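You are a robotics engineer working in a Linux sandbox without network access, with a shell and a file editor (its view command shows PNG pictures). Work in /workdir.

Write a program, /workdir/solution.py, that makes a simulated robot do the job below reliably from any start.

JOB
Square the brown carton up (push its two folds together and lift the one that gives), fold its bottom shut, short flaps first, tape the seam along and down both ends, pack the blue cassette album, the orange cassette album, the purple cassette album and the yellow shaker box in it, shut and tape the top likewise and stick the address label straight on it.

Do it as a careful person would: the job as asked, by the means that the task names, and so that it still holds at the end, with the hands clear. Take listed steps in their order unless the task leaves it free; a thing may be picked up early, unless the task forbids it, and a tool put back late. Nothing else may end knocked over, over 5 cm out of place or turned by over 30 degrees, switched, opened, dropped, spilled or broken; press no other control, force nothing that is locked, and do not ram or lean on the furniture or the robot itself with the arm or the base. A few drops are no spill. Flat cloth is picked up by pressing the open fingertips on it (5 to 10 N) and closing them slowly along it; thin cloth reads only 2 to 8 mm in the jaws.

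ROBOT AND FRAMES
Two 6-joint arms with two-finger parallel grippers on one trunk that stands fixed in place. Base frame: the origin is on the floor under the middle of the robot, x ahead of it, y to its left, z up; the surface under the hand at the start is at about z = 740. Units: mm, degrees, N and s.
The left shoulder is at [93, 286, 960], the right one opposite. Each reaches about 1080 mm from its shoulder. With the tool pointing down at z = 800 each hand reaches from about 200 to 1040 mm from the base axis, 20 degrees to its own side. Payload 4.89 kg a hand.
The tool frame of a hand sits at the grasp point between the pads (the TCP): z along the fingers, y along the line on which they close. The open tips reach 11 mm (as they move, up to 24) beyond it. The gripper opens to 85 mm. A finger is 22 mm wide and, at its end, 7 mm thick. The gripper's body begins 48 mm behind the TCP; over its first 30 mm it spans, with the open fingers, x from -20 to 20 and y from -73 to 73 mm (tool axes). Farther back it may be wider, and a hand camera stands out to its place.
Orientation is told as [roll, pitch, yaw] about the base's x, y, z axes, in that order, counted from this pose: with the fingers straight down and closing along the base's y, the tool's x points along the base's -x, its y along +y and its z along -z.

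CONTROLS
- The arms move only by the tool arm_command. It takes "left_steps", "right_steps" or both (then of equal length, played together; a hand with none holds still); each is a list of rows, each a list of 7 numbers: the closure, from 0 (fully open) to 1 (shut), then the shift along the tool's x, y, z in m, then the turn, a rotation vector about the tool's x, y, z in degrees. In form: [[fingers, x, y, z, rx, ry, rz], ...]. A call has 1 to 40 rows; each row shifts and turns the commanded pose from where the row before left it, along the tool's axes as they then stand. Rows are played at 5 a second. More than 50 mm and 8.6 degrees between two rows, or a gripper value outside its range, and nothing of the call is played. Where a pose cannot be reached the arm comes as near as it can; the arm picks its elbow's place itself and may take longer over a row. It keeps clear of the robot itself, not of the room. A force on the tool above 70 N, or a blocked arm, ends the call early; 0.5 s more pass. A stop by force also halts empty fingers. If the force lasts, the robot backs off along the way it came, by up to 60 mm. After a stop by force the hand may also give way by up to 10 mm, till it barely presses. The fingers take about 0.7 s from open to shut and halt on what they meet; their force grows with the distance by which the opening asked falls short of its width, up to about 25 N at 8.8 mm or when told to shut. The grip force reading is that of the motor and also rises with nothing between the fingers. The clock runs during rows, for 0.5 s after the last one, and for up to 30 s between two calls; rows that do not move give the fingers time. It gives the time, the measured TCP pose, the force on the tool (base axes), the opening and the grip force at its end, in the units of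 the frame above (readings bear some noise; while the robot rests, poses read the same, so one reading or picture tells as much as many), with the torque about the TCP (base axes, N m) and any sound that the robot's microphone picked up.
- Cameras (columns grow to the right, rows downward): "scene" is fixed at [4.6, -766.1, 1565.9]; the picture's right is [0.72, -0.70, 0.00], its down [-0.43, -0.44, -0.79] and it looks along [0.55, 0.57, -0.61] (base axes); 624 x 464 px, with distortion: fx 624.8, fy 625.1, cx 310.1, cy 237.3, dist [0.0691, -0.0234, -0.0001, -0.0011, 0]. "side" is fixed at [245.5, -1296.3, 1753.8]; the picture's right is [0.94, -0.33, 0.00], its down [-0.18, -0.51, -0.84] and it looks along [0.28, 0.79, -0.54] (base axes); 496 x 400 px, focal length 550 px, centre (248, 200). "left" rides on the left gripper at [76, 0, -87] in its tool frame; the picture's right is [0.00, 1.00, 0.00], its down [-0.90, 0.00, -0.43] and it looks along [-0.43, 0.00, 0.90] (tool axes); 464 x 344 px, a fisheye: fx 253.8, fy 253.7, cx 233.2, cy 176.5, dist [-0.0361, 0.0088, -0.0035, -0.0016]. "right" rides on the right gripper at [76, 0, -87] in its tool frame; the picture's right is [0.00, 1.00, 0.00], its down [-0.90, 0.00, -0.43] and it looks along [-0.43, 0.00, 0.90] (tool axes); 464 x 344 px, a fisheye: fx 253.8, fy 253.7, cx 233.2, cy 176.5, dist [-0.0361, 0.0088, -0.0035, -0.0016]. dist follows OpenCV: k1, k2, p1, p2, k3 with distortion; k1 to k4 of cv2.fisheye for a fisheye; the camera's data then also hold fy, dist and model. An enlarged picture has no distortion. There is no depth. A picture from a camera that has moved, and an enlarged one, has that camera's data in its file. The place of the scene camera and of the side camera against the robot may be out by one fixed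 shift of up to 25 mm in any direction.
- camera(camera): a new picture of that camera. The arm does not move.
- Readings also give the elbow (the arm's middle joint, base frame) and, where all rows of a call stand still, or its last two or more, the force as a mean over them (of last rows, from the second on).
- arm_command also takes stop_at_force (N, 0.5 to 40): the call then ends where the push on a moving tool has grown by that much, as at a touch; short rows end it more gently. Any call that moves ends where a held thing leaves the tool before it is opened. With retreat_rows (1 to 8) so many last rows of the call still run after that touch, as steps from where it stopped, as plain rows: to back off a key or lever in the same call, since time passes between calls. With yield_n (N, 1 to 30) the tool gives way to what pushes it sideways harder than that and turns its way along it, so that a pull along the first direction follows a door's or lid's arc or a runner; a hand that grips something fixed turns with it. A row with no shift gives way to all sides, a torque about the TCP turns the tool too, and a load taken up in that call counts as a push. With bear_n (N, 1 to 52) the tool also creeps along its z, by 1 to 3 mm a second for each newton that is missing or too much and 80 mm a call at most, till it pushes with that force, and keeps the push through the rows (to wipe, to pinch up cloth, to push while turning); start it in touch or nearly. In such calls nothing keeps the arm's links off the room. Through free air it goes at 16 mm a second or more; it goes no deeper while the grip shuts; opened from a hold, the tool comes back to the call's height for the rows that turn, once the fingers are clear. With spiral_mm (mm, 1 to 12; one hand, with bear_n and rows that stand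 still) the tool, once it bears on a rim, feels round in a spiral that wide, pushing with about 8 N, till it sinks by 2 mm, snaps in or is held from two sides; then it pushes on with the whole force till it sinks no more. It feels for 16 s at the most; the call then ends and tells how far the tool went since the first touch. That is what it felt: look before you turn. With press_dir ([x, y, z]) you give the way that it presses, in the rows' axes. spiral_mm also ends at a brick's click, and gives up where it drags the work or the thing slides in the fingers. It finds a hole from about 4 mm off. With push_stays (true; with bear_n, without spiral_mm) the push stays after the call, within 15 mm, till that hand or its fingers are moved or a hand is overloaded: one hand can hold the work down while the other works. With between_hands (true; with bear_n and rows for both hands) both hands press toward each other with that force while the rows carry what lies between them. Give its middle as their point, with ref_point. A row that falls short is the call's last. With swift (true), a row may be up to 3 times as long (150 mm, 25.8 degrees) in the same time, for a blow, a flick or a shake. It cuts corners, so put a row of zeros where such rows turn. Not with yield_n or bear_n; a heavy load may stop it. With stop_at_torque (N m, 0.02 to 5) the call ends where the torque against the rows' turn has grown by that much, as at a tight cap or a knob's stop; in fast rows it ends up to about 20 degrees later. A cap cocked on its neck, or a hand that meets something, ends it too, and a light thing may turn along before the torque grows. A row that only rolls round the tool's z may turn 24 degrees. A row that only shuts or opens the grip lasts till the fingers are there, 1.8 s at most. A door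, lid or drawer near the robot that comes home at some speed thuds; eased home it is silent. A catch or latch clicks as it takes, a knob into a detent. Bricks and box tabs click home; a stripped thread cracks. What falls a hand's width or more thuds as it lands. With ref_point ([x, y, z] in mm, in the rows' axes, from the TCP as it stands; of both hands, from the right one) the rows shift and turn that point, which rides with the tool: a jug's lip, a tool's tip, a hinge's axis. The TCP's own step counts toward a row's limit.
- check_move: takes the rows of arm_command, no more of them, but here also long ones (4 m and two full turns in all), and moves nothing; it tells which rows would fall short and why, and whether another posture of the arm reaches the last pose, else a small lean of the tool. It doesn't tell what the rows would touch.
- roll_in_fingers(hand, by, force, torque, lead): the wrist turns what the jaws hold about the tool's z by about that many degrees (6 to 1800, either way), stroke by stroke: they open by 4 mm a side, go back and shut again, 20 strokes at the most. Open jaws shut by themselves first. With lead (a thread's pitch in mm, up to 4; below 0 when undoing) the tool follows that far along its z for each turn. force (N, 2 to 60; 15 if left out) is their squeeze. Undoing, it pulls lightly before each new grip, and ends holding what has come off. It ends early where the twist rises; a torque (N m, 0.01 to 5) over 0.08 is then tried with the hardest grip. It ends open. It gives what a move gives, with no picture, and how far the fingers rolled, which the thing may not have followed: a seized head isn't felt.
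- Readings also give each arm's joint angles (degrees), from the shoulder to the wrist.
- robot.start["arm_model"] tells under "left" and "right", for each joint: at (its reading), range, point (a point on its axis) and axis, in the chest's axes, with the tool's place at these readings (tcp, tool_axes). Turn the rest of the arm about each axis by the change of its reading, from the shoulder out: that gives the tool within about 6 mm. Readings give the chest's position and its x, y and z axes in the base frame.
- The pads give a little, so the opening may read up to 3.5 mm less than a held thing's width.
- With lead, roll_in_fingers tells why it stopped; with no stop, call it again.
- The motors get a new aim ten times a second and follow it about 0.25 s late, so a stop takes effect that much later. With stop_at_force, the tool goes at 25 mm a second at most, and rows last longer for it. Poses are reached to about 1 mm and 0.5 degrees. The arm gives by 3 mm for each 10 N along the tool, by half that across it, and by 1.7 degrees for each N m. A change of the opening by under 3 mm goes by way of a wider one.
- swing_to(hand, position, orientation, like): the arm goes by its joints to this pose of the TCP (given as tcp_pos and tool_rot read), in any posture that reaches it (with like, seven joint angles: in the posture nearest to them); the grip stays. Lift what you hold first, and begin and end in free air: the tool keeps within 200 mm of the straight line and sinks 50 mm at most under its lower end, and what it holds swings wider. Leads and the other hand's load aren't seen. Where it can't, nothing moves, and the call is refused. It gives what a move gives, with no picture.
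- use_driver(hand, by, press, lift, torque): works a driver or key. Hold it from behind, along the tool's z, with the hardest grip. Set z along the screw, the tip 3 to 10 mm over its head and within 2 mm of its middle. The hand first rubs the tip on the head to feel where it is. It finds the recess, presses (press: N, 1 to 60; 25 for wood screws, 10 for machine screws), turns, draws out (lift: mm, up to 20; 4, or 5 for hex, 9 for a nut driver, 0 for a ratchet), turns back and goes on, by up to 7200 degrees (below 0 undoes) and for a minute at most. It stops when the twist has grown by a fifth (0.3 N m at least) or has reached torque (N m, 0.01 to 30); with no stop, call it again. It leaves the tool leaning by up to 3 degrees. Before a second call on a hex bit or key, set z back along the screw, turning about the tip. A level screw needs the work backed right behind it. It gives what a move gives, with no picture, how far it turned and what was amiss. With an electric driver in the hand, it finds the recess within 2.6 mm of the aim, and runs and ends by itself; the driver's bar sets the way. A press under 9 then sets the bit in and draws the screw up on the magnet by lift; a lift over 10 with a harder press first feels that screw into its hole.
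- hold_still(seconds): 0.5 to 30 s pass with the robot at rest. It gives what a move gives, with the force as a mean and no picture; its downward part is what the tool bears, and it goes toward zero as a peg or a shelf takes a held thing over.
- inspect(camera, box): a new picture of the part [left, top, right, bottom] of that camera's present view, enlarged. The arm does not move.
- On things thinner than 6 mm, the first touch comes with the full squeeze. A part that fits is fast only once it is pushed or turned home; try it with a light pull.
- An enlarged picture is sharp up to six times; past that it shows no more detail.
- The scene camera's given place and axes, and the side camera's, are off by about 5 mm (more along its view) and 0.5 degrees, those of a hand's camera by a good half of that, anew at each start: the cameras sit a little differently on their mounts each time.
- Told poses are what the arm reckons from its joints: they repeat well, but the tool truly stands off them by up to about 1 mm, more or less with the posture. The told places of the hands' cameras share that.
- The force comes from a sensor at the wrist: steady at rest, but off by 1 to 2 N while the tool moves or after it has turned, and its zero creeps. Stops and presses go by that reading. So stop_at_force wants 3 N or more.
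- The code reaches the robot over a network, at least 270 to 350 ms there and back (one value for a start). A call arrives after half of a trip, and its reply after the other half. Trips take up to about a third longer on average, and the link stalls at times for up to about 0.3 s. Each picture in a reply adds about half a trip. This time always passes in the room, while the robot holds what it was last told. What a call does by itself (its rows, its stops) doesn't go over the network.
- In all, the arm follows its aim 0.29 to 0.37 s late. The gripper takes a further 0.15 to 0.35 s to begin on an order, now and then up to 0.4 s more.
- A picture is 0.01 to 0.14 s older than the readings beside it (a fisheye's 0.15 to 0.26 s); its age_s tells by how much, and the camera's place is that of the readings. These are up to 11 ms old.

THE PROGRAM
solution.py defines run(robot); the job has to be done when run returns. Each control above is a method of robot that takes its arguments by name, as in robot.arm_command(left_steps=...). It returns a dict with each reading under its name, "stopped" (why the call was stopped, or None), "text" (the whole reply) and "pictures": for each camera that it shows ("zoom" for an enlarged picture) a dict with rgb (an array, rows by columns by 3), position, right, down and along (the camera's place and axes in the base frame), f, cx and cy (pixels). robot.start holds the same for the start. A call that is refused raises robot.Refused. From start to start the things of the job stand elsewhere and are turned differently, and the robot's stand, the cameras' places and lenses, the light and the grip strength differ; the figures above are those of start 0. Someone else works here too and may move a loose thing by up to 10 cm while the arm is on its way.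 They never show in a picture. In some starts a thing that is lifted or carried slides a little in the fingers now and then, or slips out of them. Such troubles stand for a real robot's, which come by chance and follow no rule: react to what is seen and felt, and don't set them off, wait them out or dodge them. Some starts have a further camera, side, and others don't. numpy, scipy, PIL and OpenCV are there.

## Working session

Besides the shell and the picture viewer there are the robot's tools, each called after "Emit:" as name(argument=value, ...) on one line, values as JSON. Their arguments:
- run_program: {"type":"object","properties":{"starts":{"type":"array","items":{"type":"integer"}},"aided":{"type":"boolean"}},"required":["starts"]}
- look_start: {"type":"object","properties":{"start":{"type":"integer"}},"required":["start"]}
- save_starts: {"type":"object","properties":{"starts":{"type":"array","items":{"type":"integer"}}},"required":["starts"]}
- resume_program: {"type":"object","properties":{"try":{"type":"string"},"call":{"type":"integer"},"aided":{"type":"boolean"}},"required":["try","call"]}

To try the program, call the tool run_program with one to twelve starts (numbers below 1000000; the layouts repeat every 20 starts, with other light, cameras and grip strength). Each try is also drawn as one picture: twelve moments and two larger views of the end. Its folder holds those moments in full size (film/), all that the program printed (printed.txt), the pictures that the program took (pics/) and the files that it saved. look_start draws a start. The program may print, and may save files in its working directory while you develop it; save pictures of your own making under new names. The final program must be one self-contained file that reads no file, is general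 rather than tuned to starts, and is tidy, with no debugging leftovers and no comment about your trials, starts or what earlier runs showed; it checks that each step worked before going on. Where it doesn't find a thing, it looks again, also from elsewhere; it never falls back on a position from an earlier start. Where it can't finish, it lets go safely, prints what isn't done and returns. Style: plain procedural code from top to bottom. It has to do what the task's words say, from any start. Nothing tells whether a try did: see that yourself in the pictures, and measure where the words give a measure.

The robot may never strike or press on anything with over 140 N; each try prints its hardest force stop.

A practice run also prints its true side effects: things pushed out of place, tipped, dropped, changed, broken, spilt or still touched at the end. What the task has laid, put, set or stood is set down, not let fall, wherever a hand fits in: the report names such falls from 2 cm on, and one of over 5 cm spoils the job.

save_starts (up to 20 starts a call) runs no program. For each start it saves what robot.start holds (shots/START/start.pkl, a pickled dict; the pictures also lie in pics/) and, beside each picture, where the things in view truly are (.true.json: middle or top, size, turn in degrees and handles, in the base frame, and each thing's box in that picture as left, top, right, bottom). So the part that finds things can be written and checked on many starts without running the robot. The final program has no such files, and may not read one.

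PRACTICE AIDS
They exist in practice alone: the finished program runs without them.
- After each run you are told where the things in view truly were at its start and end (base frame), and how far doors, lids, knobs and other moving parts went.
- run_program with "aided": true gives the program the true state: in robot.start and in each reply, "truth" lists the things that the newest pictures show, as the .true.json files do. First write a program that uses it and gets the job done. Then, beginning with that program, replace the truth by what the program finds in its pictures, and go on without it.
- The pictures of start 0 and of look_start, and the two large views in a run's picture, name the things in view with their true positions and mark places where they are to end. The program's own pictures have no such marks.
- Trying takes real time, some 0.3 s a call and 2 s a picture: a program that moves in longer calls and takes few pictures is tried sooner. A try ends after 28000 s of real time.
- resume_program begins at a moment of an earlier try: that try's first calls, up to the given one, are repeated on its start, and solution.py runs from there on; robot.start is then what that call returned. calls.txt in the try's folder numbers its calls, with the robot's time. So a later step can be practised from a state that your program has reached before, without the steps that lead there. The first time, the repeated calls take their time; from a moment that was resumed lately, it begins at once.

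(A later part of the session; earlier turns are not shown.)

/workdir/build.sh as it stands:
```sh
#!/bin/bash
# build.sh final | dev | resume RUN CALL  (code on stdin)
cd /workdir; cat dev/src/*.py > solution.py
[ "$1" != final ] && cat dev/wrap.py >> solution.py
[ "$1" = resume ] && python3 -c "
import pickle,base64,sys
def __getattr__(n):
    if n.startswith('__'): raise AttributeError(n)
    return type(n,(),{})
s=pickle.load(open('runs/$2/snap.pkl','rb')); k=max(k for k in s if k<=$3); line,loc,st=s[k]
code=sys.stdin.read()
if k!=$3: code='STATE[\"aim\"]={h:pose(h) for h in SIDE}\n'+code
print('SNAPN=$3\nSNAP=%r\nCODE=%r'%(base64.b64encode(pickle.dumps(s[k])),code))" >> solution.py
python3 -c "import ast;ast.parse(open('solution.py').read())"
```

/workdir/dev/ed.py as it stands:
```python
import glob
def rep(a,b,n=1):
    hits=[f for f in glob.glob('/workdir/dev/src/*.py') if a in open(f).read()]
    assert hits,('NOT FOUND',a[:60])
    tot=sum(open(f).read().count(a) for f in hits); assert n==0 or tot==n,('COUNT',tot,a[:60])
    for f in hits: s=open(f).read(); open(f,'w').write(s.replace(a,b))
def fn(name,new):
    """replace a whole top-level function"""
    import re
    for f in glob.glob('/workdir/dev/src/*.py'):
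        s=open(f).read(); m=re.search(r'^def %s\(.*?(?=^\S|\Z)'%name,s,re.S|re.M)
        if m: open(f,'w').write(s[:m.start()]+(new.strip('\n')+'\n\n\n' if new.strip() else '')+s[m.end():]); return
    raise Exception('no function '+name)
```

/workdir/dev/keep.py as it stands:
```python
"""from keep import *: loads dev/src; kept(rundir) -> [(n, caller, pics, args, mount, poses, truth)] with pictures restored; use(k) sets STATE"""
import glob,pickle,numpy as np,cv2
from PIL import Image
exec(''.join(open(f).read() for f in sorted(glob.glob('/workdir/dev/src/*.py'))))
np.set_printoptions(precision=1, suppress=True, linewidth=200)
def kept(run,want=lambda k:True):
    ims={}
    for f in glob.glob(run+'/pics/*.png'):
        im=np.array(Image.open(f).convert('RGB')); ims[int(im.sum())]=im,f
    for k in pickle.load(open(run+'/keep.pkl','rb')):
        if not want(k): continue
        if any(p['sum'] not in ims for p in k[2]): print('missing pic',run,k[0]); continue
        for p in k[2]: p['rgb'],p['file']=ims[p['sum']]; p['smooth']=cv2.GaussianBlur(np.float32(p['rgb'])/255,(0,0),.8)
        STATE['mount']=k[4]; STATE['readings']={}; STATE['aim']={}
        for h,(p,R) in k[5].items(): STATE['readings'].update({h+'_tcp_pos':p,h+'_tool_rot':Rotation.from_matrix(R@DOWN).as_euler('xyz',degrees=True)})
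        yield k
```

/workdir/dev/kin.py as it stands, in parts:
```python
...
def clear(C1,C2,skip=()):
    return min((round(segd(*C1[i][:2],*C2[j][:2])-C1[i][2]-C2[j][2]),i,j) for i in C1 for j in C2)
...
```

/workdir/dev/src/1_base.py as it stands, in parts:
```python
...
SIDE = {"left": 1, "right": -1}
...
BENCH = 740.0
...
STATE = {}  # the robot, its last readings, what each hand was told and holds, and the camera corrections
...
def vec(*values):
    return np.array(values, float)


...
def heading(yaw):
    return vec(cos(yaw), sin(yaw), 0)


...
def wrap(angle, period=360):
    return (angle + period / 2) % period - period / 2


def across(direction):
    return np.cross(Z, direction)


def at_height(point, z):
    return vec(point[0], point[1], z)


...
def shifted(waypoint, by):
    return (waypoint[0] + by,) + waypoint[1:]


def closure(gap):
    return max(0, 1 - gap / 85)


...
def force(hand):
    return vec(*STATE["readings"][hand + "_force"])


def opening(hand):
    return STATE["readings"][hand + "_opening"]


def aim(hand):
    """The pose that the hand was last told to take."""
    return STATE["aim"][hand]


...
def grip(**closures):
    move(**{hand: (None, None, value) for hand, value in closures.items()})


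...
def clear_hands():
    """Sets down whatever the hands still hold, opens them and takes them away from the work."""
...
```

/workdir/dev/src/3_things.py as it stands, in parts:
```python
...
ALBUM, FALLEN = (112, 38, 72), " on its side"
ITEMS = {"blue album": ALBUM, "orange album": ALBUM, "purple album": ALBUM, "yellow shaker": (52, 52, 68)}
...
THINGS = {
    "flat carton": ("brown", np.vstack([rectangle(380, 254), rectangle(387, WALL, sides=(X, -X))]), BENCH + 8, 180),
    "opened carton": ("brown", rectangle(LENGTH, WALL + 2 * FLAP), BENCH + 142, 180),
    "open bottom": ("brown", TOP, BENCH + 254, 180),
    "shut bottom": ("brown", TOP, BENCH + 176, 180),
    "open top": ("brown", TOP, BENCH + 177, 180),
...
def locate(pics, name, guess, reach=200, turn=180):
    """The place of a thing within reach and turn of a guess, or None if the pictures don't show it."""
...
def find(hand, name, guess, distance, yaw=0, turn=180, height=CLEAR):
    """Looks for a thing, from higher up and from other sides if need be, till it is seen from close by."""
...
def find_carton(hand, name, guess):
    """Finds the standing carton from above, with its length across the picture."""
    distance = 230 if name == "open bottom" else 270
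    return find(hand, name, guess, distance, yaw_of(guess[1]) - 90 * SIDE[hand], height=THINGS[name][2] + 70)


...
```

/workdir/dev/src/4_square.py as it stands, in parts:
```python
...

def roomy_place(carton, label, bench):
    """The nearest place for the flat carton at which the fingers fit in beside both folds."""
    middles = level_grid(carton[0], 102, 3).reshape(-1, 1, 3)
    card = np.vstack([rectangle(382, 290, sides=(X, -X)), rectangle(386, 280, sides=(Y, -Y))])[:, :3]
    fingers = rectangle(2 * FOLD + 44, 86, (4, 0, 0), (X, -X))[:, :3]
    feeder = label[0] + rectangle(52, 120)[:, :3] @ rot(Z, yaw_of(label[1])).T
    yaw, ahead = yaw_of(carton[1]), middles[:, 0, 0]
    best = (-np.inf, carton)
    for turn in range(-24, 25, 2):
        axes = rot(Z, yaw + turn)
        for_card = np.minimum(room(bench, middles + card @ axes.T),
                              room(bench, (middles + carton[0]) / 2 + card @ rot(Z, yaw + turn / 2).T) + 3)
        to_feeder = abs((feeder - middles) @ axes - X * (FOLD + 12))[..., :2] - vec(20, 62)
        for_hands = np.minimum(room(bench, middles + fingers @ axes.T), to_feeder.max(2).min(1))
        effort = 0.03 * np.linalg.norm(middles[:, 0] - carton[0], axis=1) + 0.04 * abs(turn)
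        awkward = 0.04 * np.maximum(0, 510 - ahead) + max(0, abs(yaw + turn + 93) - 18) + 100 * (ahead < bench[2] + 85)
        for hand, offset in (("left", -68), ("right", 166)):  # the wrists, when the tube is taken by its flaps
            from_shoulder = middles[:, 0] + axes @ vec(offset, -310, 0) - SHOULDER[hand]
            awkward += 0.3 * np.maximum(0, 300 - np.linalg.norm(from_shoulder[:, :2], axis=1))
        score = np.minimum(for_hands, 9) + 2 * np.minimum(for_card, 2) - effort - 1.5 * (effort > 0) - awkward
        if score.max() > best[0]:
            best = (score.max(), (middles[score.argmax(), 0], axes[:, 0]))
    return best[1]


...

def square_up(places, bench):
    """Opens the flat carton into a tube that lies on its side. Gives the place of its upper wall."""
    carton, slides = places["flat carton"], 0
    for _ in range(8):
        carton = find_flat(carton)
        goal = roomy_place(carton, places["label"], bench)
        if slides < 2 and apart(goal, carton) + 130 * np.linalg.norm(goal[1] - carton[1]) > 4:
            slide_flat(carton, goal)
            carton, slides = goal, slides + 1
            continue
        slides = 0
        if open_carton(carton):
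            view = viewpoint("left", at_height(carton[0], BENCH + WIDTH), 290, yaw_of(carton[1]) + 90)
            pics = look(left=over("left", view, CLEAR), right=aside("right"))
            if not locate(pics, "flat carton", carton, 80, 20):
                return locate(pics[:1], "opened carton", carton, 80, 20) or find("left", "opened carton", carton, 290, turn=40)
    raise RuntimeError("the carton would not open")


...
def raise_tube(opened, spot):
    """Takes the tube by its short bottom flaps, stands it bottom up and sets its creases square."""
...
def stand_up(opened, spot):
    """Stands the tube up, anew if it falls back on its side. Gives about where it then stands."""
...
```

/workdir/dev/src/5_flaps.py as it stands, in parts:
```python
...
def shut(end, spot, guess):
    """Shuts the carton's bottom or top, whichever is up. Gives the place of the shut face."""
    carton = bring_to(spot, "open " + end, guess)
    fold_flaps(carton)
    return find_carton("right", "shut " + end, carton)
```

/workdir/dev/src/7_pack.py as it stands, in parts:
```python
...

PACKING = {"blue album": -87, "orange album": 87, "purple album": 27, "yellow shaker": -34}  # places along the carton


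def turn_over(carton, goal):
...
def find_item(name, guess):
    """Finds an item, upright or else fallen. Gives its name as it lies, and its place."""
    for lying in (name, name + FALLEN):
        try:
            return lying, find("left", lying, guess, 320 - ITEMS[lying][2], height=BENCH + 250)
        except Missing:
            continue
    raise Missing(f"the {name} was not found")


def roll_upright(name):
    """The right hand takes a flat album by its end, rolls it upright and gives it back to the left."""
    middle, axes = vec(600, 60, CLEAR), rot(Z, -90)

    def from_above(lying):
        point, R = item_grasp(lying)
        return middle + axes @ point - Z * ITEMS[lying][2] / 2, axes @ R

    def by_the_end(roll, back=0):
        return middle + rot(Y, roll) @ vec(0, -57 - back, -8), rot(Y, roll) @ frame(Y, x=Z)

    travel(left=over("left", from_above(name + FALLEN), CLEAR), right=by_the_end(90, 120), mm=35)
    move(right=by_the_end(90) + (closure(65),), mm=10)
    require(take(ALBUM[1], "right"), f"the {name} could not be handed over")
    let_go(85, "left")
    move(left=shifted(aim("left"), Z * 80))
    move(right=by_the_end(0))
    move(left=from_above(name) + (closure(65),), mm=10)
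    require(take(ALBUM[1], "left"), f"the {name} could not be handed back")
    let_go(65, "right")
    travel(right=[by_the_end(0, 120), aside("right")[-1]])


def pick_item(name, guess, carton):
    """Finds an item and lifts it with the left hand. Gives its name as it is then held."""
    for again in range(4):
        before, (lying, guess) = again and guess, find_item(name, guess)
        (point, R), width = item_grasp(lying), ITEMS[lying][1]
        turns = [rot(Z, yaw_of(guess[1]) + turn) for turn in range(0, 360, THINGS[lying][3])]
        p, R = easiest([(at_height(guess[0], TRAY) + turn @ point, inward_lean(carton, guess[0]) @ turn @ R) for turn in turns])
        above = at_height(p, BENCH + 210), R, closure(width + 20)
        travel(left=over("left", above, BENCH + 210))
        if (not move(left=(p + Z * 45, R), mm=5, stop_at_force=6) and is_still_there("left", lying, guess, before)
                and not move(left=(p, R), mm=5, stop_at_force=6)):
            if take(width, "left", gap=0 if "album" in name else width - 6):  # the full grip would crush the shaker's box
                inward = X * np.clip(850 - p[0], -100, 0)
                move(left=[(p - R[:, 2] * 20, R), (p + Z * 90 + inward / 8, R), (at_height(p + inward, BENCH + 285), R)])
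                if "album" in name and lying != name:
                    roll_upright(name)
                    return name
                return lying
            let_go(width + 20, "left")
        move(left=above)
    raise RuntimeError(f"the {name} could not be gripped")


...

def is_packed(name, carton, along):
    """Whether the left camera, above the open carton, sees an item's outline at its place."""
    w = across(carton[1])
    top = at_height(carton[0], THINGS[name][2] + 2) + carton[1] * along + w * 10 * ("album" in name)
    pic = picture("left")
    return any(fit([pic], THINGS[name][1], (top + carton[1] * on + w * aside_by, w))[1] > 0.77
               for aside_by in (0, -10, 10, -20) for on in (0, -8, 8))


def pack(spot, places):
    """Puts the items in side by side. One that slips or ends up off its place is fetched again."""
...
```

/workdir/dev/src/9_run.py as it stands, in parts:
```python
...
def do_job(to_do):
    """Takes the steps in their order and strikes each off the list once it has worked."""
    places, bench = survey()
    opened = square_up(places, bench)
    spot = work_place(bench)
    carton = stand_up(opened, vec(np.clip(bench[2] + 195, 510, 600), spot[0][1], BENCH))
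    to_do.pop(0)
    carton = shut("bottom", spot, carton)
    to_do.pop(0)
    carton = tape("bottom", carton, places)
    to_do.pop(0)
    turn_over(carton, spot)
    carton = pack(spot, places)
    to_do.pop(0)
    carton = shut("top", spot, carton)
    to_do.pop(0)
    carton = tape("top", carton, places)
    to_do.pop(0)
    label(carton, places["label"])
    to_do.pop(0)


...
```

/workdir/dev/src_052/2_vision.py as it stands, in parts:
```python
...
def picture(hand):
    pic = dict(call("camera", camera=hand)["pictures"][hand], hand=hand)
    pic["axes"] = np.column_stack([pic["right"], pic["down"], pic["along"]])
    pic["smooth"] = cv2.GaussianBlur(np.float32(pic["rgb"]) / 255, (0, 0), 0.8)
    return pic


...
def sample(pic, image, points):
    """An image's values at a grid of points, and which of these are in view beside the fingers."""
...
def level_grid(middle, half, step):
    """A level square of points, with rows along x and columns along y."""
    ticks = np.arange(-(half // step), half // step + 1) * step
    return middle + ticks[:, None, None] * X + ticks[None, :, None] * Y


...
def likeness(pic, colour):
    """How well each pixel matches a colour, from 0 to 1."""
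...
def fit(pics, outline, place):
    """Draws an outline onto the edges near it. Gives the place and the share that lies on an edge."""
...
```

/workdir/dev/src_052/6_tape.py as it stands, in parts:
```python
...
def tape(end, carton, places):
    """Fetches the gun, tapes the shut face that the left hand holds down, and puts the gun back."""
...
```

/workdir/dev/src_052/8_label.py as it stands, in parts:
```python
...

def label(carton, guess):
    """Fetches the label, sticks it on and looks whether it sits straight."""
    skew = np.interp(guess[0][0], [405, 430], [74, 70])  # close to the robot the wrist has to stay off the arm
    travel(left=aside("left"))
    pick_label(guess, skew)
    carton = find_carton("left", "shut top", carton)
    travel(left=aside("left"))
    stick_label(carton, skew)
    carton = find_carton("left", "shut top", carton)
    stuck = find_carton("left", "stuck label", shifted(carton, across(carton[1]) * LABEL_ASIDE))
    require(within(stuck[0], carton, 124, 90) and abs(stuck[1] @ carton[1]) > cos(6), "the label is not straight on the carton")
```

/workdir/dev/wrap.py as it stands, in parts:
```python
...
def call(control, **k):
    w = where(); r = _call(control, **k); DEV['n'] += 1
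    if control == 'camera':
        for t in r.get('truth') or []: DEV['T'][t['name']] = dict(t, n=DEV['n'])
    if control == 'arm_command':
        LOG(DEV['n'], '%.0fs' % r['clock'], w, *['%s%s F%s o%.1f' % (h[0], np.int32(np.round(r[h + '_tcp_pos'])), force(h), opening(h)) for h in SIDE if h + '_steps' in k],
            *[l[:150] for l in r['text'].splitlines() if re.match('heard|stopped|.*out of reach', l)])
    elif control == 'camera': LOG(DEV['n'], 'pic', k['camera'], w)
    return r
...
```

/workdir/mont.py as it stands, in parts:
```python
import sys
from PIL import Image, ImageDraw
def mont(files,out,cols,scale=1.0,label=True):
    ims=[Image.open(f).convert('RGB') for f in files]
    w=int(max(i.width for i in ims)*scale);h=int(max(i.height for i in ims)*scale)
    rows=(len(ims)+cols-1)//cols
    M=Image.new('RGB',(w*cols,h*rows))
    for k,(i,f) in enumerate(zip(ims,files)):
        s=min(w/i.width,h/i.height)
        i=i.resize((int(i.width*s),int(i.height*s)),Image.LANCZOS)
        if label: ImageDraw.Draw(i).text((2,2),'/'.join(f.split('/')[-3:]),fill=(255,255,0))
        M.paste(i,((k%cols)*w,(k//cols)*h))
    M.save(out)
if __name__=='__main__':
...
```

View /tmp/m.png

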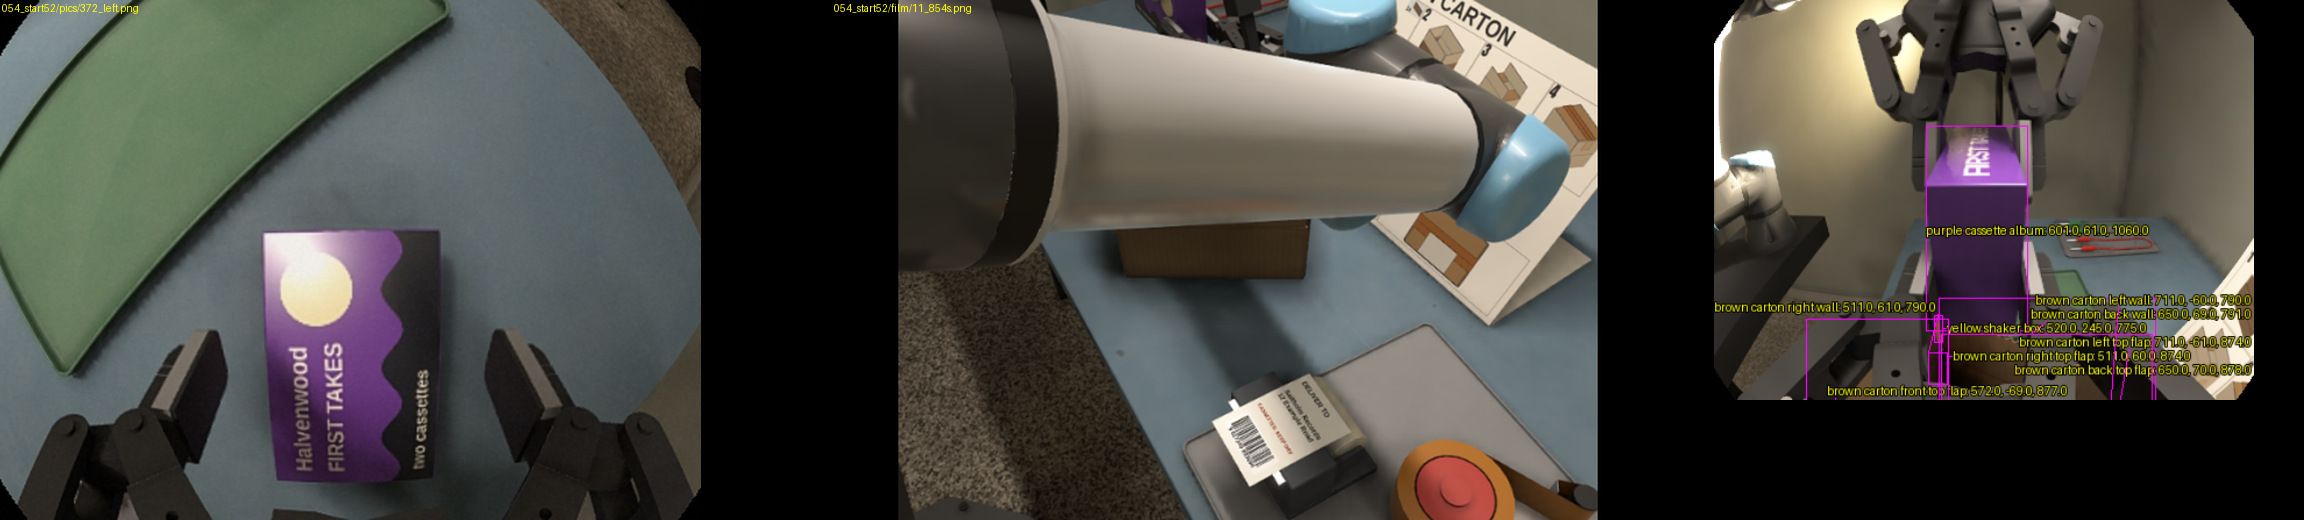

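```bash
cd /workdir; python3 - <<'E'
import sys; sys.path.insert(0,'dev')
from ed import *
fn('take','''
def take(width, *hands, squeeze=None):
    """Shuts the hands, or only to a squeeze (mm) short of a width. Tells whether each then holds that width."""
    squeeze = squeeze or width
    grip(**dict.fromkeys(hands, closure(width - squeeze)))
    held = all(-min(3.5, 0.6 * squeeze) < opening(hand) - width < min(3.5, width / 2) for hand in hands)
    if held:
        STATE["holding"].update(dict.fromkeys(hands, width - 0.7 * squeeze))
    return held
''')
rep('''if take(width, "left", gap=0 if "album" in name else width - 6):  # the full grip would crush the shaker's box''','''if take(width, "left", squeeze=SQUEEZE):''')
rep('''  # places along the carton
''','''  # places along the carton
SQUEEZE = 6.0  # the full grip would dent the items
''')
rep('take(ALBUM[1], "right")','take(ALBUM[1], "right", squeeze=SQUEEZE)'); rep('take(ALBUM[1], "left")','take(ALBUM[1], "left", squeeze=SQUEEZE)')
s=open('dev/wrap.py').read()
s=s.replace("F%s o%.1f' % (h[0], np.int32(np.round(r[h + '_tcp_pos'])), force(h), opening(h))","F%s o%.1f g%.0f' % (h[0], np.int32(np.round(r[h + '_tcp_pos'])), force(h), opening(h), r[h + '_grasp_force'])"); open('dev/wrap.py','w').write(s)
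E
./build.sh resume 054_start52 318 <<'E'
for n in ('blue album','orange album'): del PACKING[n]
places['purple album'] = guess
pack(spot, places)
E
```

```text
(no output)
```

Emit:
resume_program(try="054_start52", call=318, aided=true)

```text
start 52: the program ran to its end; ended at 1371 s after 225 calls; force stops 0; side effects: to shaker is still touched; picture: runs/055_start52/film.png
truly, at the start (base frame, mm): blue cassette album middle [600.0, 306.0, 780.0], turned -89.0 degrees; brown carton inside top [573.0, 25.0, 821.0], turned -99.0 degrees; orange cassette album middle [674.0, 310.0, 780.0], turned -87.0 degrees; purple cassette album middle [748.0, 314.0, 780.0], turned -85.0 degrees; yellow shaker box middle [523.0, 292.0, 778.0], turned -83.0 degrees; address label middle [507.0, -328.0, 819.0], turned -92.0 degrees; brown carton back wall middle [589.0, -134.0, 751.0], turned to 178.0 degrees (shut 90.0, open 0.0); brown carton back top flap middle [676.0, -148.0, 751.0], turned to 0.0 degrees (shut 90.0, open 0.0); brown carton right wall middle [583.0, -172.0, 744.0], turned to 2.0 degrees (shut 90.0, open 0.0); brown carton right top flap middle [666.0, -185.0, 744.0], turned to -0.0 degrees (shut 90.0, open 0.0); label feeder middle [533.0, -328.0, 781.0], turned -92.0 degrees; brown carton back bottom flap middle [503.0, -120.0, 751.0], turned to 0.0 degrees (shut 90.0, open 0.0); brown carton right bottom flap middle [501.0, -158.0, 744.0], turned to -0.0 degrees (shut 90.0, open 0.0); order tray middle [640.0, 308.0, 746.0], turned -87.0 degrees; carton leaflet middle [904.0, -93.0, 873.0], turned -86.0 degrees; brown carton front top flap middle [701.0, 4.0, 742.0], turned to 0.0 degrees (shut 90.0, open 0.0)
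truly, at the end (base frame, mm): brown carton middle [572.0, -69.0, 790.0], turned 149.0 degrees; blue cassette album middle [676.0, -53.0, 783.0], turned -121.0 degrees; brown carton inside top [613.0, -1.0, 748.0], turned 149.0 degrees; orange cassette album middle [533.0, 37.0, 784.0], turned -120.0 degrees; purple cassette album middle [590.0, 5.0, 782.0], turned 58.0 degrees; yellow shaker box middle [643.0, -21.0, 986.0], turned -28.0 degrees; address label middle [507.0, -328.0, 819.0], turned -92.0 degrees; brown carton front top flap middle [572.0, -69.0, 877.0], turned to 0.2 degrees (shut 90.0, open 0.0); brown carton left top flap middle [711.0, -61.0, 874.0], turned to -1.4 degrees (shut 90.0, open 0.0); brown carton back top flap middle [650.0, 70.0, 878.0], turned to -1.4 degrees (shut 90.0, open 0.0); brown carton right top flap middle [511.0, 60.0, 874.0], turned to -0.1 degrees (shut 90.0, open 0.0); brown carton left wall middle [711.0, -60.0, 790.0], turned to 87.8 degrees (shut 90.0, open 0.0); brown carton back wall middle [650.0, 69.0, 791.0], turned to 92.2 degrees (shut 90.0, open 0.0); brown carton left bottom flap middle [676.0, -41.0, 746.0], turned to 89.7 degrees (shut 90.0, open 0.0); brown carton right wall middle [511.0, 61.0, 790.0], turned to 87.8 degrees (shut 90.0, open 0.0); brown carton front bottom flap middle [593.0, -35.0, 742.0], turned to 89.7 degrees (shut 90.0, open 0.0)
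truly, parts that move: brown carton back wall turns from 90 (shut) to 0 (open) degrees: 178 at the start, 92.2 to 178 on the way, 92.2 at the end; brown carton back top flap turns from 90 (shut) to 0 (open) degrees: 0 at the start, -1.7 to 0 on the way, -1.4 at the end; brown carton right wall turns from 90 (shut) to 0 (open) degrees: 2 at the start, 2 to 87.8 on the way, 87.8 at the end; brown carton right top flap turns from 90 (shut) to 0 (open) degrees: -0 at the start, -0.1 to -0 on the way, -0.1 at the end; brown carton back bottom flap turns from 90 (shut) to 0 (open) degrees: 0 at the start, 0 to 89.7 on the way, 89.7 at the end; brown carton right bottom flap turns from 90 (shut) to 0 (open) degrees: -0 at the start, -0 to 89.7 on the way, 89.7 at the end; brown carton front top flap turns from 90 (shut) to 0 (open) degrees: 0 at the start, 0 to 0.2 on the way, 0.2 at the end; brown carton left top flap turns from 90 (shut) to 0 (open) degrees: -1.4 at the start, -1.4 to -1.4 on the way, -1.4 at the end
FAIL after call 543 RuntimeError('the yellow shaker could not be put into the carton') ['<module>:3', 'pack:1263']
calls 543 clock 1370.9
```

```bash
cd /workdir; grep -E "LOC.* ok|LOC yellow|IS_|stopped|heard|take:|let_go" runs/055_start52/log.txt | grep -v "open top\|purple album ok" | sed 's/; the comm.*//; s/(left hand): the force on the tool changed by as much//' | cut -c1-125;  python3 mont.py /tmp/m.png 2 1.0 $(ls runs/055_start52/pics/*right.png | tail -1)
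```

```text
   LOC purple album on its side ok [636.9 486. ] -127.8 s0.23 q0.50 err [-2.1 -7. ] 1.2 
   LOC purple album on its side ok [638.9 493. ] -128.8 s0.22 q0.46 err [-0.1 -0. ] 0.2 
   IS_STILL_THERE False
   LOC purple album on its side ok [639.3 493.2] -128.8 s0.24 q0.49 err [0.3 0.2] 0.2 
   IS_STILL_THERE True
390 966s take:248<pick_item:1200 l[632 485 779] F[-0.1 -0.3 -0.3] o71.3 g25
395 986s take:248<roll_upright:1179 r[ 591    2 1059] F[ 1.  -1.9 -1.3] o37.3 g37
396 989s let_go:258<roll_upright:1180 l[ 600   49 1079] F[-0.4  0.1  1.6] o85.1 g0
400 999s take:248<roll_upright:1184 l[ 600   50 1093] F[-0.2  2.3  1.8] o36.0 g23
401 1001s let_go:258<roll_upright:1185 r[ 600    3 1052] F[1.8 2.  2.8] o65.7 g0
406 1022s place_item:1225<pack:1254 l[580  -3 816] F[-0.4  0.1  0.8] o36.3 g24 stopped in row 7  as was asked
407 1024s let_go:258<place_item:1228 l[580  -3 816] F[-0.1 -0.3  0.4] o44.9 g0
   IS_PACKED True
   LOC yellow shaker NONE [520.1 256. ] 0.2 s0.69 q0.75 err [ 0.1 11. ] -2.8 
   LOC yellow shaker NONE [517.5 241.9] 0.6 s0.73 q0.75 err [-2.5 -3.1] -2.4 
   LOC yellow shaker NONE [520.  240.6] 0.3 s0.65 q0.75 err [ 0.  -4.4] -2.7 
   LOC yellow shaker NONE [520.1 235.5] 0.0 s0.65 q0.71 err [ 0.1 -9.5] -3.0 
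   LOC yellow shaker NONE [517. 249.] 1.0 s0.70 q0.75 err [-3.  4.] -2.0 
   LOC yellow shaker NONE [517.  255.3] 1.5 s0.73 q0.75 err [-3.  10.3] -1.5 
   LOC yellow shaker on its side ok [520.  246.5] 0.3 s0.89 q0.70 err [-0.   1.5] -2.7 
   LOC yellow shaker on its side ok [519.4 247.1] 0.0 s0.82 q0.68 err [-0.6  2.1] -3.0 
   IS_STILL_THERE True
442 1097s take:248<pick_item:1200 l[520 247 791] F[-0.1 -0.3  2.8] o69.6 g39
447 1115s place_item:1225<pack:1254 l[642 -18 794] F[-0.5  0.3  1. ] o69.6 g39 stopped in row 6  as was asked
448 1117s let_go:258<place_item:1228 l[641 -17 794] F[ 0.  -0.3 -0.4] o75.2 g0
   IS_PACKED False
   LOC yellow shaker NONE [638.2  -9.3] -31.4 s0.54 q0.63 err [0.2 6.7] -4.4 
   LOC yellow shaker ok [636.  -10.6] -28.1 s0.35 q0.85 err [-2.   5.4] -1.1 
   IS_STILL_THERE True
464 1156s pick_item:1199<pack:1253 l[636 -11 834] F[-0.6  0.4  2.6] o72.3 g1 stopped in row 6  as was asked
   LOC yellow shaker NONE [631.6 -19.5] -31.8 s0.52 q0.75 err [-6.4 -3.5] -4.8 
   LOC yellow shaker NONE [635.8 -10.5] -28.7 s0.39 q0.77 err [-2.2  5.5] -1.7 
   LOC yellow shaker NONE [637.9  -9.1] -31.0 s0.42 q0.75 err [-0.1  6.9] -4.0 
   LOC yellow shaker NONE [631.9 -23.6] -30.5 s0.34 q0.81 err [-6.1 -7.6] -3.5 
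   LOC yellow shaker NONE [635.  -14.5] -29.1 s0.69 q0.77 err [-3.   1.5] -2.1 
   LOC yellow shaker NONE [629.2 -22.8] -30.5 s0.39 q0.75 err [-8.8 -6.8] -3.5 
   LOC yellow shaker on its side ok [635.8 -15.5] -31.1 s0.68 q0.62 err [-2.2  0.5] -4.1 
   IS_STILL_THERE False
   LOC yellow shaker NONE [638.1  -9.5] -31.3 s0.53 q0.75 err [0.1 6.5] -4.3 
   LOC yellow shaker NONE [635.7 -10.6] -28.5 s0.44 q0.79 err [-2.3  5.4] -1.5 
   LOC yellow shaker NONE [638.3  -8.7] -30.9 s0.40 q0.75 err [0.3 7.3] -3.9 
   LOC yellow shaker NONE [630.  -22.9] -30.3 s0.31 q0.73 err [-8.  -6.9] -3.3 
   LOC yellow shaker NONE [627.5 -25.7] -29.6 s0.70 q0.75 err [-10.5  -9.7] -2.6 
   LOC yellow shaker NONE [629.  -23.2] -30.9 s0.41 q0.75 err [-9.  -7.2] -3.9 
   LOC yellow shaker on its side ok [635.8 -15.3] -30.8 s0.68 q0.65 err [-2.2  0.7] -3.8 
   IS_STILL_THERE True
515 1265s take:248<pick_item:1200 l[635 -15 792] F[-0.5  0.2  0.5] o66.7 g25
518 1277s place_item:1224<pack:1254 l[642 -17 862] F[0.4 0.3 1. ] o66.7 g25 stopped in row 32  as was asked
526 1308s place_item:1224<pack:1254 l[641 -17 862] F[-0.5  0.1  1.2] o66.7 g25 stopped in row 32  as was asked
534 1338s place_item:1224<pack:1254 l[640 -18 862] F[0.  0.3 1. ] o66.7 g25 stopped in row 31  as was asked
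542 1368s place_item:1224<pack:1254 l[641 -18 862] F[0.2 0.7 1.1] o66.7 g25 stopped in row 31  as was asked
```

View /tmp/m.png

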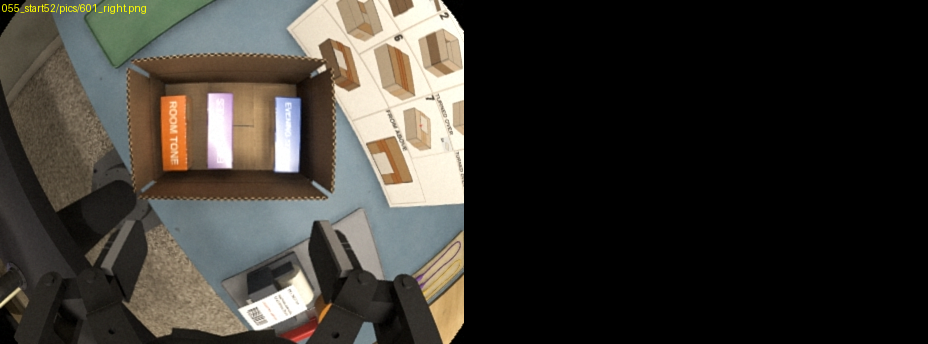

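```bash
cd /workdir; cat > dev/packed2.py <<'E'
import sys; sys.path.insert(0,'/workdir/dev')
from keep import *
from multiprocessing import Pool
def col(pic,name,carton,along):
    w=across(carton[1]); top=at_height(carton[0],THINGS[name][2]+2)+carton[1]*along+w*10*('album' in name)
    return sample(pic,likeness(pic,THINGS[name][0]),level_grid(top,12,2))[0].mean()
def job(run):
    out=[]
    for k in kept(run,lambda k:k[1]=='packed'):
        done,carton,al=k[3]; pic=k[2][0]; N=list(PACKING)
        if FALLEN in done: print(done,col(pic,done,carton,al),pic['file']); continue
        for name,along in PACKING.items():
            if N.index(name) in (N.index(done),N.index(done)+1): out.append((name,name==done,col(pic,name,carton,along)))
    for k in list(kept(run,lambda k:k[3] and k[3][0]=='open top'))[:'055' not in run]:
        out.append(('blue album',False,col(k[2][0],'blue album',locate(k[2],*k[3]),-87)))
    return out
R=sum(Pool(4).map(job,sys.argv[1:]),[])
for n in PACKING:
    for b in (True,False): v=sorted(r[2] for r in R if r[:2]==(n,b)); print(n,b,len(v),np.round(100*np.array(v[:6] if b else v[-4:])))
E
OMP_NUM_THREADS=1 python3 dev/packed2.py runs/05[125]*
```

```text
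yellow shaker on its side 0.8989723 runs/055_start52/pics/512_left.png
blue album True 18 [0. 0. 0. 0. 0. 0.]
blue album False 18 [0. 0. 0. 0.]
orange album True 18 [46. 50. 52. 52. 52. 54.]
orange album False 18 [0. 0. 0. 0.]
purple album True 19 [0. 0. 0. 0. 0. 0.]
purple album False 18 [0. 0. 0. 0.]
yellow shaker True 16 [21. 50. 82. 87. 87. 90.]
yellow shaker False 19 [0. 0. 0. 0.]
```

```bash
cd /workdir; python3 - <<'E'
import sys; sys.path.insert(0,'dev')
from ed import *
fn('is_packed','''
def is_packed(name, carton, along):
    """Whether the left camera, above the open carton, sees an item's colour at its place or, in glare, its outline."""
    colour, outline, height, _ = THINGS[name]
    t, w = carton[1], across(carton[1])
    top = at_height(carton[0], height + 2) + t * along + w * 10 * ("album" in name)
    pic = picture("left")
    return (sample(pic, likeness(pic, colour), level_grid(top, 12, 2))[0].mean() > 0.15
            or any(fit([pic], outline, (top + t * a + w * b, w))[1] > 0.77 for a in (0, -8, 8) for b in (0, -10, 10, -20)))
''')
rep('take(ALBUM[1], "right", squeeze=SQUEEZE)','take(ALBUM[1], "right", squeeze=SQUEEZE - 1)')
E
grep "== after" runs/052_start57/log.txt | tr '\n' ';'
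cat > dev/stage2.txt <<'E'
_move = move; todo = {'raise_tube': 1, 'lift_gun': 1}
def drop(*hands):
    held = dict(STATE['holding']); STATE['holding'].clear()
    _move(**{h: (None, None, closure(opening(h) + 8)) for h in hands}); _move(**{h: shifted(aim(h), Z * 5) for h in hands}); STATE['holding'].update(held); _move(**{h: (None, None, 1) for h in hands})
def move2(*a, **k):
    n = sys._getframe(1).f_code.co_name
    if n == 'raise_tube' and n in todo and isinstance(k['left'], list):
        del todo[n]; _move(left=k['left'][:3], right=k['right'][:3], mm=25, deg=6); drop(*SIDE)
    if n == 'lift_gun' and n in todo:
        del todo[n]; _move(right=shifted(aim('right'), Z * 100), mm=10); drop('right')
    return _move(*a, **k)
globals().update(_move=_move, todo=todo, drop=drop, move=move2)
spot = (vec(554, 70, BENCH), heading(152))
carton = stand_up(opened, vec(549, 70, BENCH))
carton = shut("bottom", spot, carton)
carton = tape("bottom", carton, places)
E
```

```text
== after call 0 line 1264 ['survey:538'];== after call 20 line 1265 ['square_up:677'];== after call 47 line 1267 ['stand_up:723'];== after call 56 line 1269 ['shut:830'];== after call 85 line 1271 ['tape:1025'];== after call 142 line 1273 ['turn_over:1073'];== after call 149 line 1274 ['pack:1159'];== after call 237 line 1276 ['shut:830'];== after call 254 line 1278 ['tape:1025'];== after call 312 line 1280 ['label:1246'];== after call 362 line 1306 ['clear_hands:1292'];
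```

```bash
cd /workdir; ./build.sh resume 052_start57 47 < dev/stage2.txt
```

```text
(no output)
```

Emit:
resume_program(try="052_start57", call=47, aided=true)

```text
start 57: the program ran to its end; ended at 232 s after 55 calls; force stops 0; side effects: none; picture: runs/056_start57/film.png
truly, at the start (base frame, mm): brown carton middle [520.0, 178.0, 742.0], turned -90.0 degrees; blue cassette album middle [608.0, 402.0, 780.0], turned 89.0 degrees; brown carton inside top [477.0, 178.0, 821.0], turned -90.0 degrees; orange cassette album middle [534.0, 402.0, 780.0], turned 91.0 degrees; purple cassette album middle [460.0, 401.0, 780.0], turned 93.0 degrees; yellow shaker box middle [686.0, 413.0, 778.0], turned 95.0 degrees; address label middle [474.0, -188.0, 819.0], turned -90.0 degrees; order tray middle [568.0, 402.0, 746.0], turned 91.0 degrees; brown carton left bottom flap middle [436.0, 216.0, 748.0], turned to 0.0 degrees (shut 90.0, open 0.0); brown carton back wall middle [520.0, 23.0, 751.0], turned to 178.0 degrees (shut 90.0, open 0.0); brown carton back top flap middle [607.0, 23.0, 751.0], turned to 0.0 degrees (shut 90.0, open 0.0); brown carton left wall middle [520.0, 216.0, 748.0], turned to 2.0 degrees (shut 90.0, open 0.0); brown carton back bottom flap middle [432.0, 23.0, 751.0], turned to 0.0 degrees (shut 90.0, open 0.0); brown carton front bottom flap middle [432.0, 178.0, 742.0], turned to 0.0 degrees (shut 90.0, open 0.0); brown carton left top flap middle [603.0, 216.0, 748.0], turned to 0.0 degrees (shut 90.0, open 0.0); label feeder middle [500.0, -188.0, 781.0], turned -90.0 degrees
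truly, at the end (base frame, mm): brown carton middle [619.0, 121.0, 742.0], turned -103.0 degrees; blue cassette album middle [608.0, 402.0, 780.0], turned 89.0 degrees; brown carton inside top [578.0, 131.0, 821.0], turned -103.0 degrees; orange cassette album middle [534.0, 402.0, 780.0], turned 91.0 degrees; purple cassette album middle [460.0, 401.0, 780.0], turned 93.0 degrees; yellow shaker box middle [686.0, 413.0, 778.0], turned 95.0 degrees; address label middle [474.0, -188.0, 819.0], turned -90.0 degrees; red tape gun middle [553.0, -326.0, 773.0], turned 0.0 degrees; packing tray middle [559.0, -260.0, 744.0], turned -90.0 degrees; label feeder middle [500.0, -188.0, 781.0], turned -90.0 degrees; purple patch plug middle [788.0, -429.0, 751.0], turned -90.0 degrees; purple patch plug middle [788.0, -470.0, 751.0], turned -90.0 degrees
truly, parts that move: brown carton left bottom flap turns from 90 (shut) to 0 (open) degrees: 0 at the start, -1.1 to 1.5 on the way, -1 at the end; brown carton back wall turns from 90 (shut) to 0 (open) degrees: 178 at the start, 59.6 to 178 on the way, 166.2 at the end; brown carton back top flap turns from 90 (shut) to 0 (open) degrees: 0 at the start, 0 to 0.1 on the way, 0.1 at the end; brown carton left wall turns from 90 (shut) to 0 (open) degrees: 2 at the start, 2 to 120.4 on the way, 13.8 at the end; brown carton back bottom flap turns from 90 (shut) to 0 (open) degrees: 0 at the start, -1.5 to 2.2 on the way, 0.9 at the end; brown carton front bottom flap turns from 90 (shut) to 0 (open) degrees: 0 at the start, 0 to 1.5 on the way, 0.7 at the end; brown carton left top flap turns from 90 (shut) to 0 (open) degrees: 0 at the start, 0 to 0 on the way, 0 at the end; brown carton front top flap turns from 90 (shut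) to 0 (open) degrees: 0 at the start, 0 to 0 on the way, -0 at the end
FAIL after call 102 Missing('the open bottom was not found') ['<module>:14', 'stand_up:768', 'find_carton:555', 'find:541']
calls 102 clock 231.2
```

```bash
cd /workdir; grep -E "LOC|clear_hands|heard" runs/056_start57/log.txt | cut -c1-100 | head -20; python3 - <<'E'
import sys; sys.path.insert(0,'dev')
from ed import *
fn('stand_up','''
def stand_up(places, bench, spot):
    """Squares the carton up and stands it on end. If it falls, goes on from how it then lies."""
    opened = square_up(places["flat carton"], places["label"], bench)
    for _ in range(3):
        with suppress(Slipped):
            raise_tube(opened, spot)
            return spot, Y
        clear_hands()
        with suppress(Missing):
            opened = find("left", "opened carton", opened, 290, turn=60)
            continue
        with suppress(Missing):
            return find_carton("left", "open bottom", (spot, Y))
        opened = square_up(opened, places["label"], bench)
    raise RuntimeError("the carton could not be stood up")
''')
rep("import re\n","import re\nfrom contextlib import suppress\n")
rep("def square_up(places, bench):","def square_up(carton, label, bench):")
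rep('''    carton, slides = places["flat carton"], 0\n''','''    slides = 0\n''')
rep('''roomy_place(carton, places["label"], bench)''','''roomy_place(carton, label, bench)''')
rep('''    opened = square_up(places, bench)\n    spot = work_place''','''    spot = work_place''')
rep("carton = stand_up(opened, vec(","carton = stand_up(places, bench, vec(")
rep('''        try:
            return lying, find("left", lying, guess, 320 - ITEMS[lying][2], height=BENCH + 250)
        except Missing:
            continue
''','''        with suppress(Missing):
            return lying, find("left", lying, guess, 320 - ITEMS[lying][2], height=BENCH + 250)
''')
rep("def label(carton, guess):","def put_label_on(carton, guess):"); rep('    label(carton, places["label"])','    put_label_on(carton, places["label"])')
E
N=$(grep " clear_hands" runs/056_start57/log.txt | tail -1 | cut -d' ' -f1); [ -z "$N" ] && N=$(grep "clear_hands" runs/056_start57/log.txt | tail -1 | cut -d' ' -f1); echo $N
sed "s/'raise_tube': 1, //; s/^carton = stand_up(opened,/pl, bench = survey(); places['flat carton'] = opened\ncarton = stand_up(places, bench,/" dev/stage2.txt > /tmp/s.txt; ./build.sh resume 056_start57 $N < /tmp/s.txt
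```

```text
56 128s move2:11<clear_hands:267 r[439 -47 953] F[-0.2 -0.3 -1.1] o0.0 g27 stopped in row 2 (right h
60 146s move2:11<clear_hands:270 l[ 520  401 1090] F[ 1.8  0.6 -6.4] o84.8 g0 r[ 520 -400 1091] F[-1
   LOC opened carton NONE [607.1  20.6] -103.9 s0.40 q0.58 err [23.1 45.6] -0.9 bb1 bt0 bw166 fb1 lb
   LOC opened carton NONE [585.8  22.8] -103.9 s0.41 q0.56 err [ 1.8 47.8] -0.9 bb1 bt0 bw166 fb1 lb
   LOC opened carton NONE [556.2  17.3] -103.0 s0.42 q0.45  
   LOC opened carton NONE [608.6  -1.2] -104.8 s0.39 q0.54 err [24.6 23.8] -1.8 bb1 bt0 bw166 lb-1 l
   LOC opened carton NONE [536.3  -5.2] -103.5 s0.41 q0.40 err [-47.7  19.8] -0.5 bb1 bt0 bw166 rb-0
   LOC opened carton NONE [543.7  11.2] -103.5 s0.43 q0.45  
   LOC open bottom NONE [595.4  72.1] 75.4 s0.40 q0.65 err [-6.1 24.1] -1.6 bb1 bt0 bw166 lb-1 lt0 l
   LOC open bottom NONE [597.1  53. ] 165.1 s0.43 q0.56 err [-4.4  5.5] -1.9 bb1 bt0 bw166 lb-1 lw14
   LOC open bottom ok [576.1  56.1] 76.9 s0.87 q0.62  
   LOC open bottom NONE [635.   19.4] -13.9 s0.39 q0.54 err [ 33.5 -28.6] -0.9 bb1 bt0 bw166 lt0 lw1
   LOC open bottom NONE [609.   35.2] 76.2 s0.42 q0.60 err [  7.5 -12.3] -0.8 bb1 bt0 bw166 lw14 rt-
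   LOC open bottom ok [555.7 -10.2] 76.1 s0.54 q0.60  
   LOC open bottom NONE [625.7  -9.9] -13.1 s0.39 q0.48 err [ 24.2 -57.9] -0.1 bb1 bt0 bw166 rb-0 rt
   LOC open bottom NONE [535.4  51.5] 75.8 s0.52 q0.52  
60
```

```bash
cd /workdir; ls; cat build.sh; wc -l dev/src/*; ls runs | tail -20
```

```text
build.sh
dev
mk.sh
mont.py
pics
runs
shots
solution.py
start0
#!/bin/bash
# build.sh final | dev | resume RUN CALL  (code on stdin)
cd /workdir; cat dev/src/*.py > solution.py
[ "$1" != final ] && cat dev/wrap.py >> solution.py
[ "$1" = resume ] && python3 -c "
import pickle,base64,sys
def __getattr__(n):
    if n.startswith('__'): raise AttributeError(n)
    return type(n,(),{})
s=pickle.load(open('runs/$2/snap.pkl','rb')); k=max(k for k in s if k<=$3); line,loc,st=s[k]
code=sys.stdin.read()
if k!=$3: code='STATE[\"aim\"]={h:pose(h) for h in SIDE}\n'+code
print('SNAPN=$3\nSNAP=%r\nCODE=%r'%(base64.b64encode(pickle.dumps(s[k])),code))" >> solution.py
python3 -c "import ast;ast.parse(open('solution.py').read())"
  283 dev/src/1_base.py
  198 dev/src/2_vision.py
  115 dev/src/3_things.py
  193 dev/src/4_square.py
   88 dev/src/5_flaps.py
  210 dev/src/6_tape.py
  181 dev/src/7_pack.py
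   76 dev/src/8_label.py
   40 dev/src/9_run.py
 1384 total
051_start3
051_start32
051_start38
051_start6
051_start8
051_start9
052_start40
052_start42
052_start43
052_start44
052_start47
052_start50
052_start51
052_start52
052_start55
052_start57
053_start52
054_start52
055_start52
056_start57
```

```bash
cd /workdir; cat dev/stage2.txt; cat dev/src/9_run.py
```

```text
_move = move; todo = {'raise_tube': 1, 'lift_gun': 1}
def drop(*hands):
    held = dict(STATE['holding']); STATE['holding'].clear()
    _move(**{h: (None, None, closure(opening(h) + 8)) for h in hands}); _move(**{h: shifted(aim(h), Z * 5) for h in hands}); STATE['holding'].update(held); _move(**{h: (None, None, 1) for h in hands})
def move2(*a, **k):
    n = sys._getframe(1).f_code.co_name
    if n == 'raise_tube' and n in todo and isinstance(k['left'], list):
        del todo[n]; _move(left=k['left'][:3], right=k['right'][:3], mm=25, deg=6); drop(*SIDE)
    if n == 'lift_gun' and n in todo:
        del todo[n]; _move(right=shifted(aim('right'), Z * 100), mm=10); drop('right')
    return _move(*a, **k)
globals().update(_move=_move, todo=todo, drop=drop, move=move2)
spot = (vec(554, 70, BENCH), heading(152))
carton = stand_up(opened, vec(549, 70, BENCH))
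carton = shut("bottom", spot, carton)
carton = tape("bottom", carton, places)
# ---------------------------------------------------------------- the job

STEPS = ("square the carton up", "fold the bottom shut", "tape the bottom", "pack the four things",
         "fold the top shut", "tape the top", "stick the label on")


def do_job(to_do):
    """Takes the steps in their order and strikes each off the list once it has worked."""
    places, bench = survey()
    spot = work_place(bench)
    carton = stand_up(places, bench, vec(np.clip(bench[2] + 195, 510, 600), spot[0][1], BENCH))
    to_do.pop(0)
    carton = shut("bottom", spot, carton)
    to_do.pop(0)
    carton = tape("bottom", carton, places)
    to_do.pop(0)
    turn_over(carton, spot)
    carton = pack(spot, places)
    to_do.pop(0)
    carton = shut("top", spot, carton)
    to_do.pop(0)
    carton = tape("top", carton, places)
    to_do.pop(0)
    put_label_on(carton, places["label"])
    to_do.pop(0)


def run(robot):
    STATE.update(robot=robot, readings=robot.start, heard="", aim={}, holding={},
                 grip=dict.fromkeys(SIDE, 0), mount={hand: np.zeros(6) for hand in SIDE})
    take_bearings(*SIDE)
    to_do = list(STEPS)
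    try:
        do_job(to_do)
    except (RuntimeError, robot.Refused) as trouble:
        print(f"Stopped: {trouble}. Not done: {', '.join(to_do)}.")
    try:
        clear_hands()
    except (RuntimeError, robot.Refused) as trouble:
        print(f"The hands could not be taken clear: {trouble}.")
```

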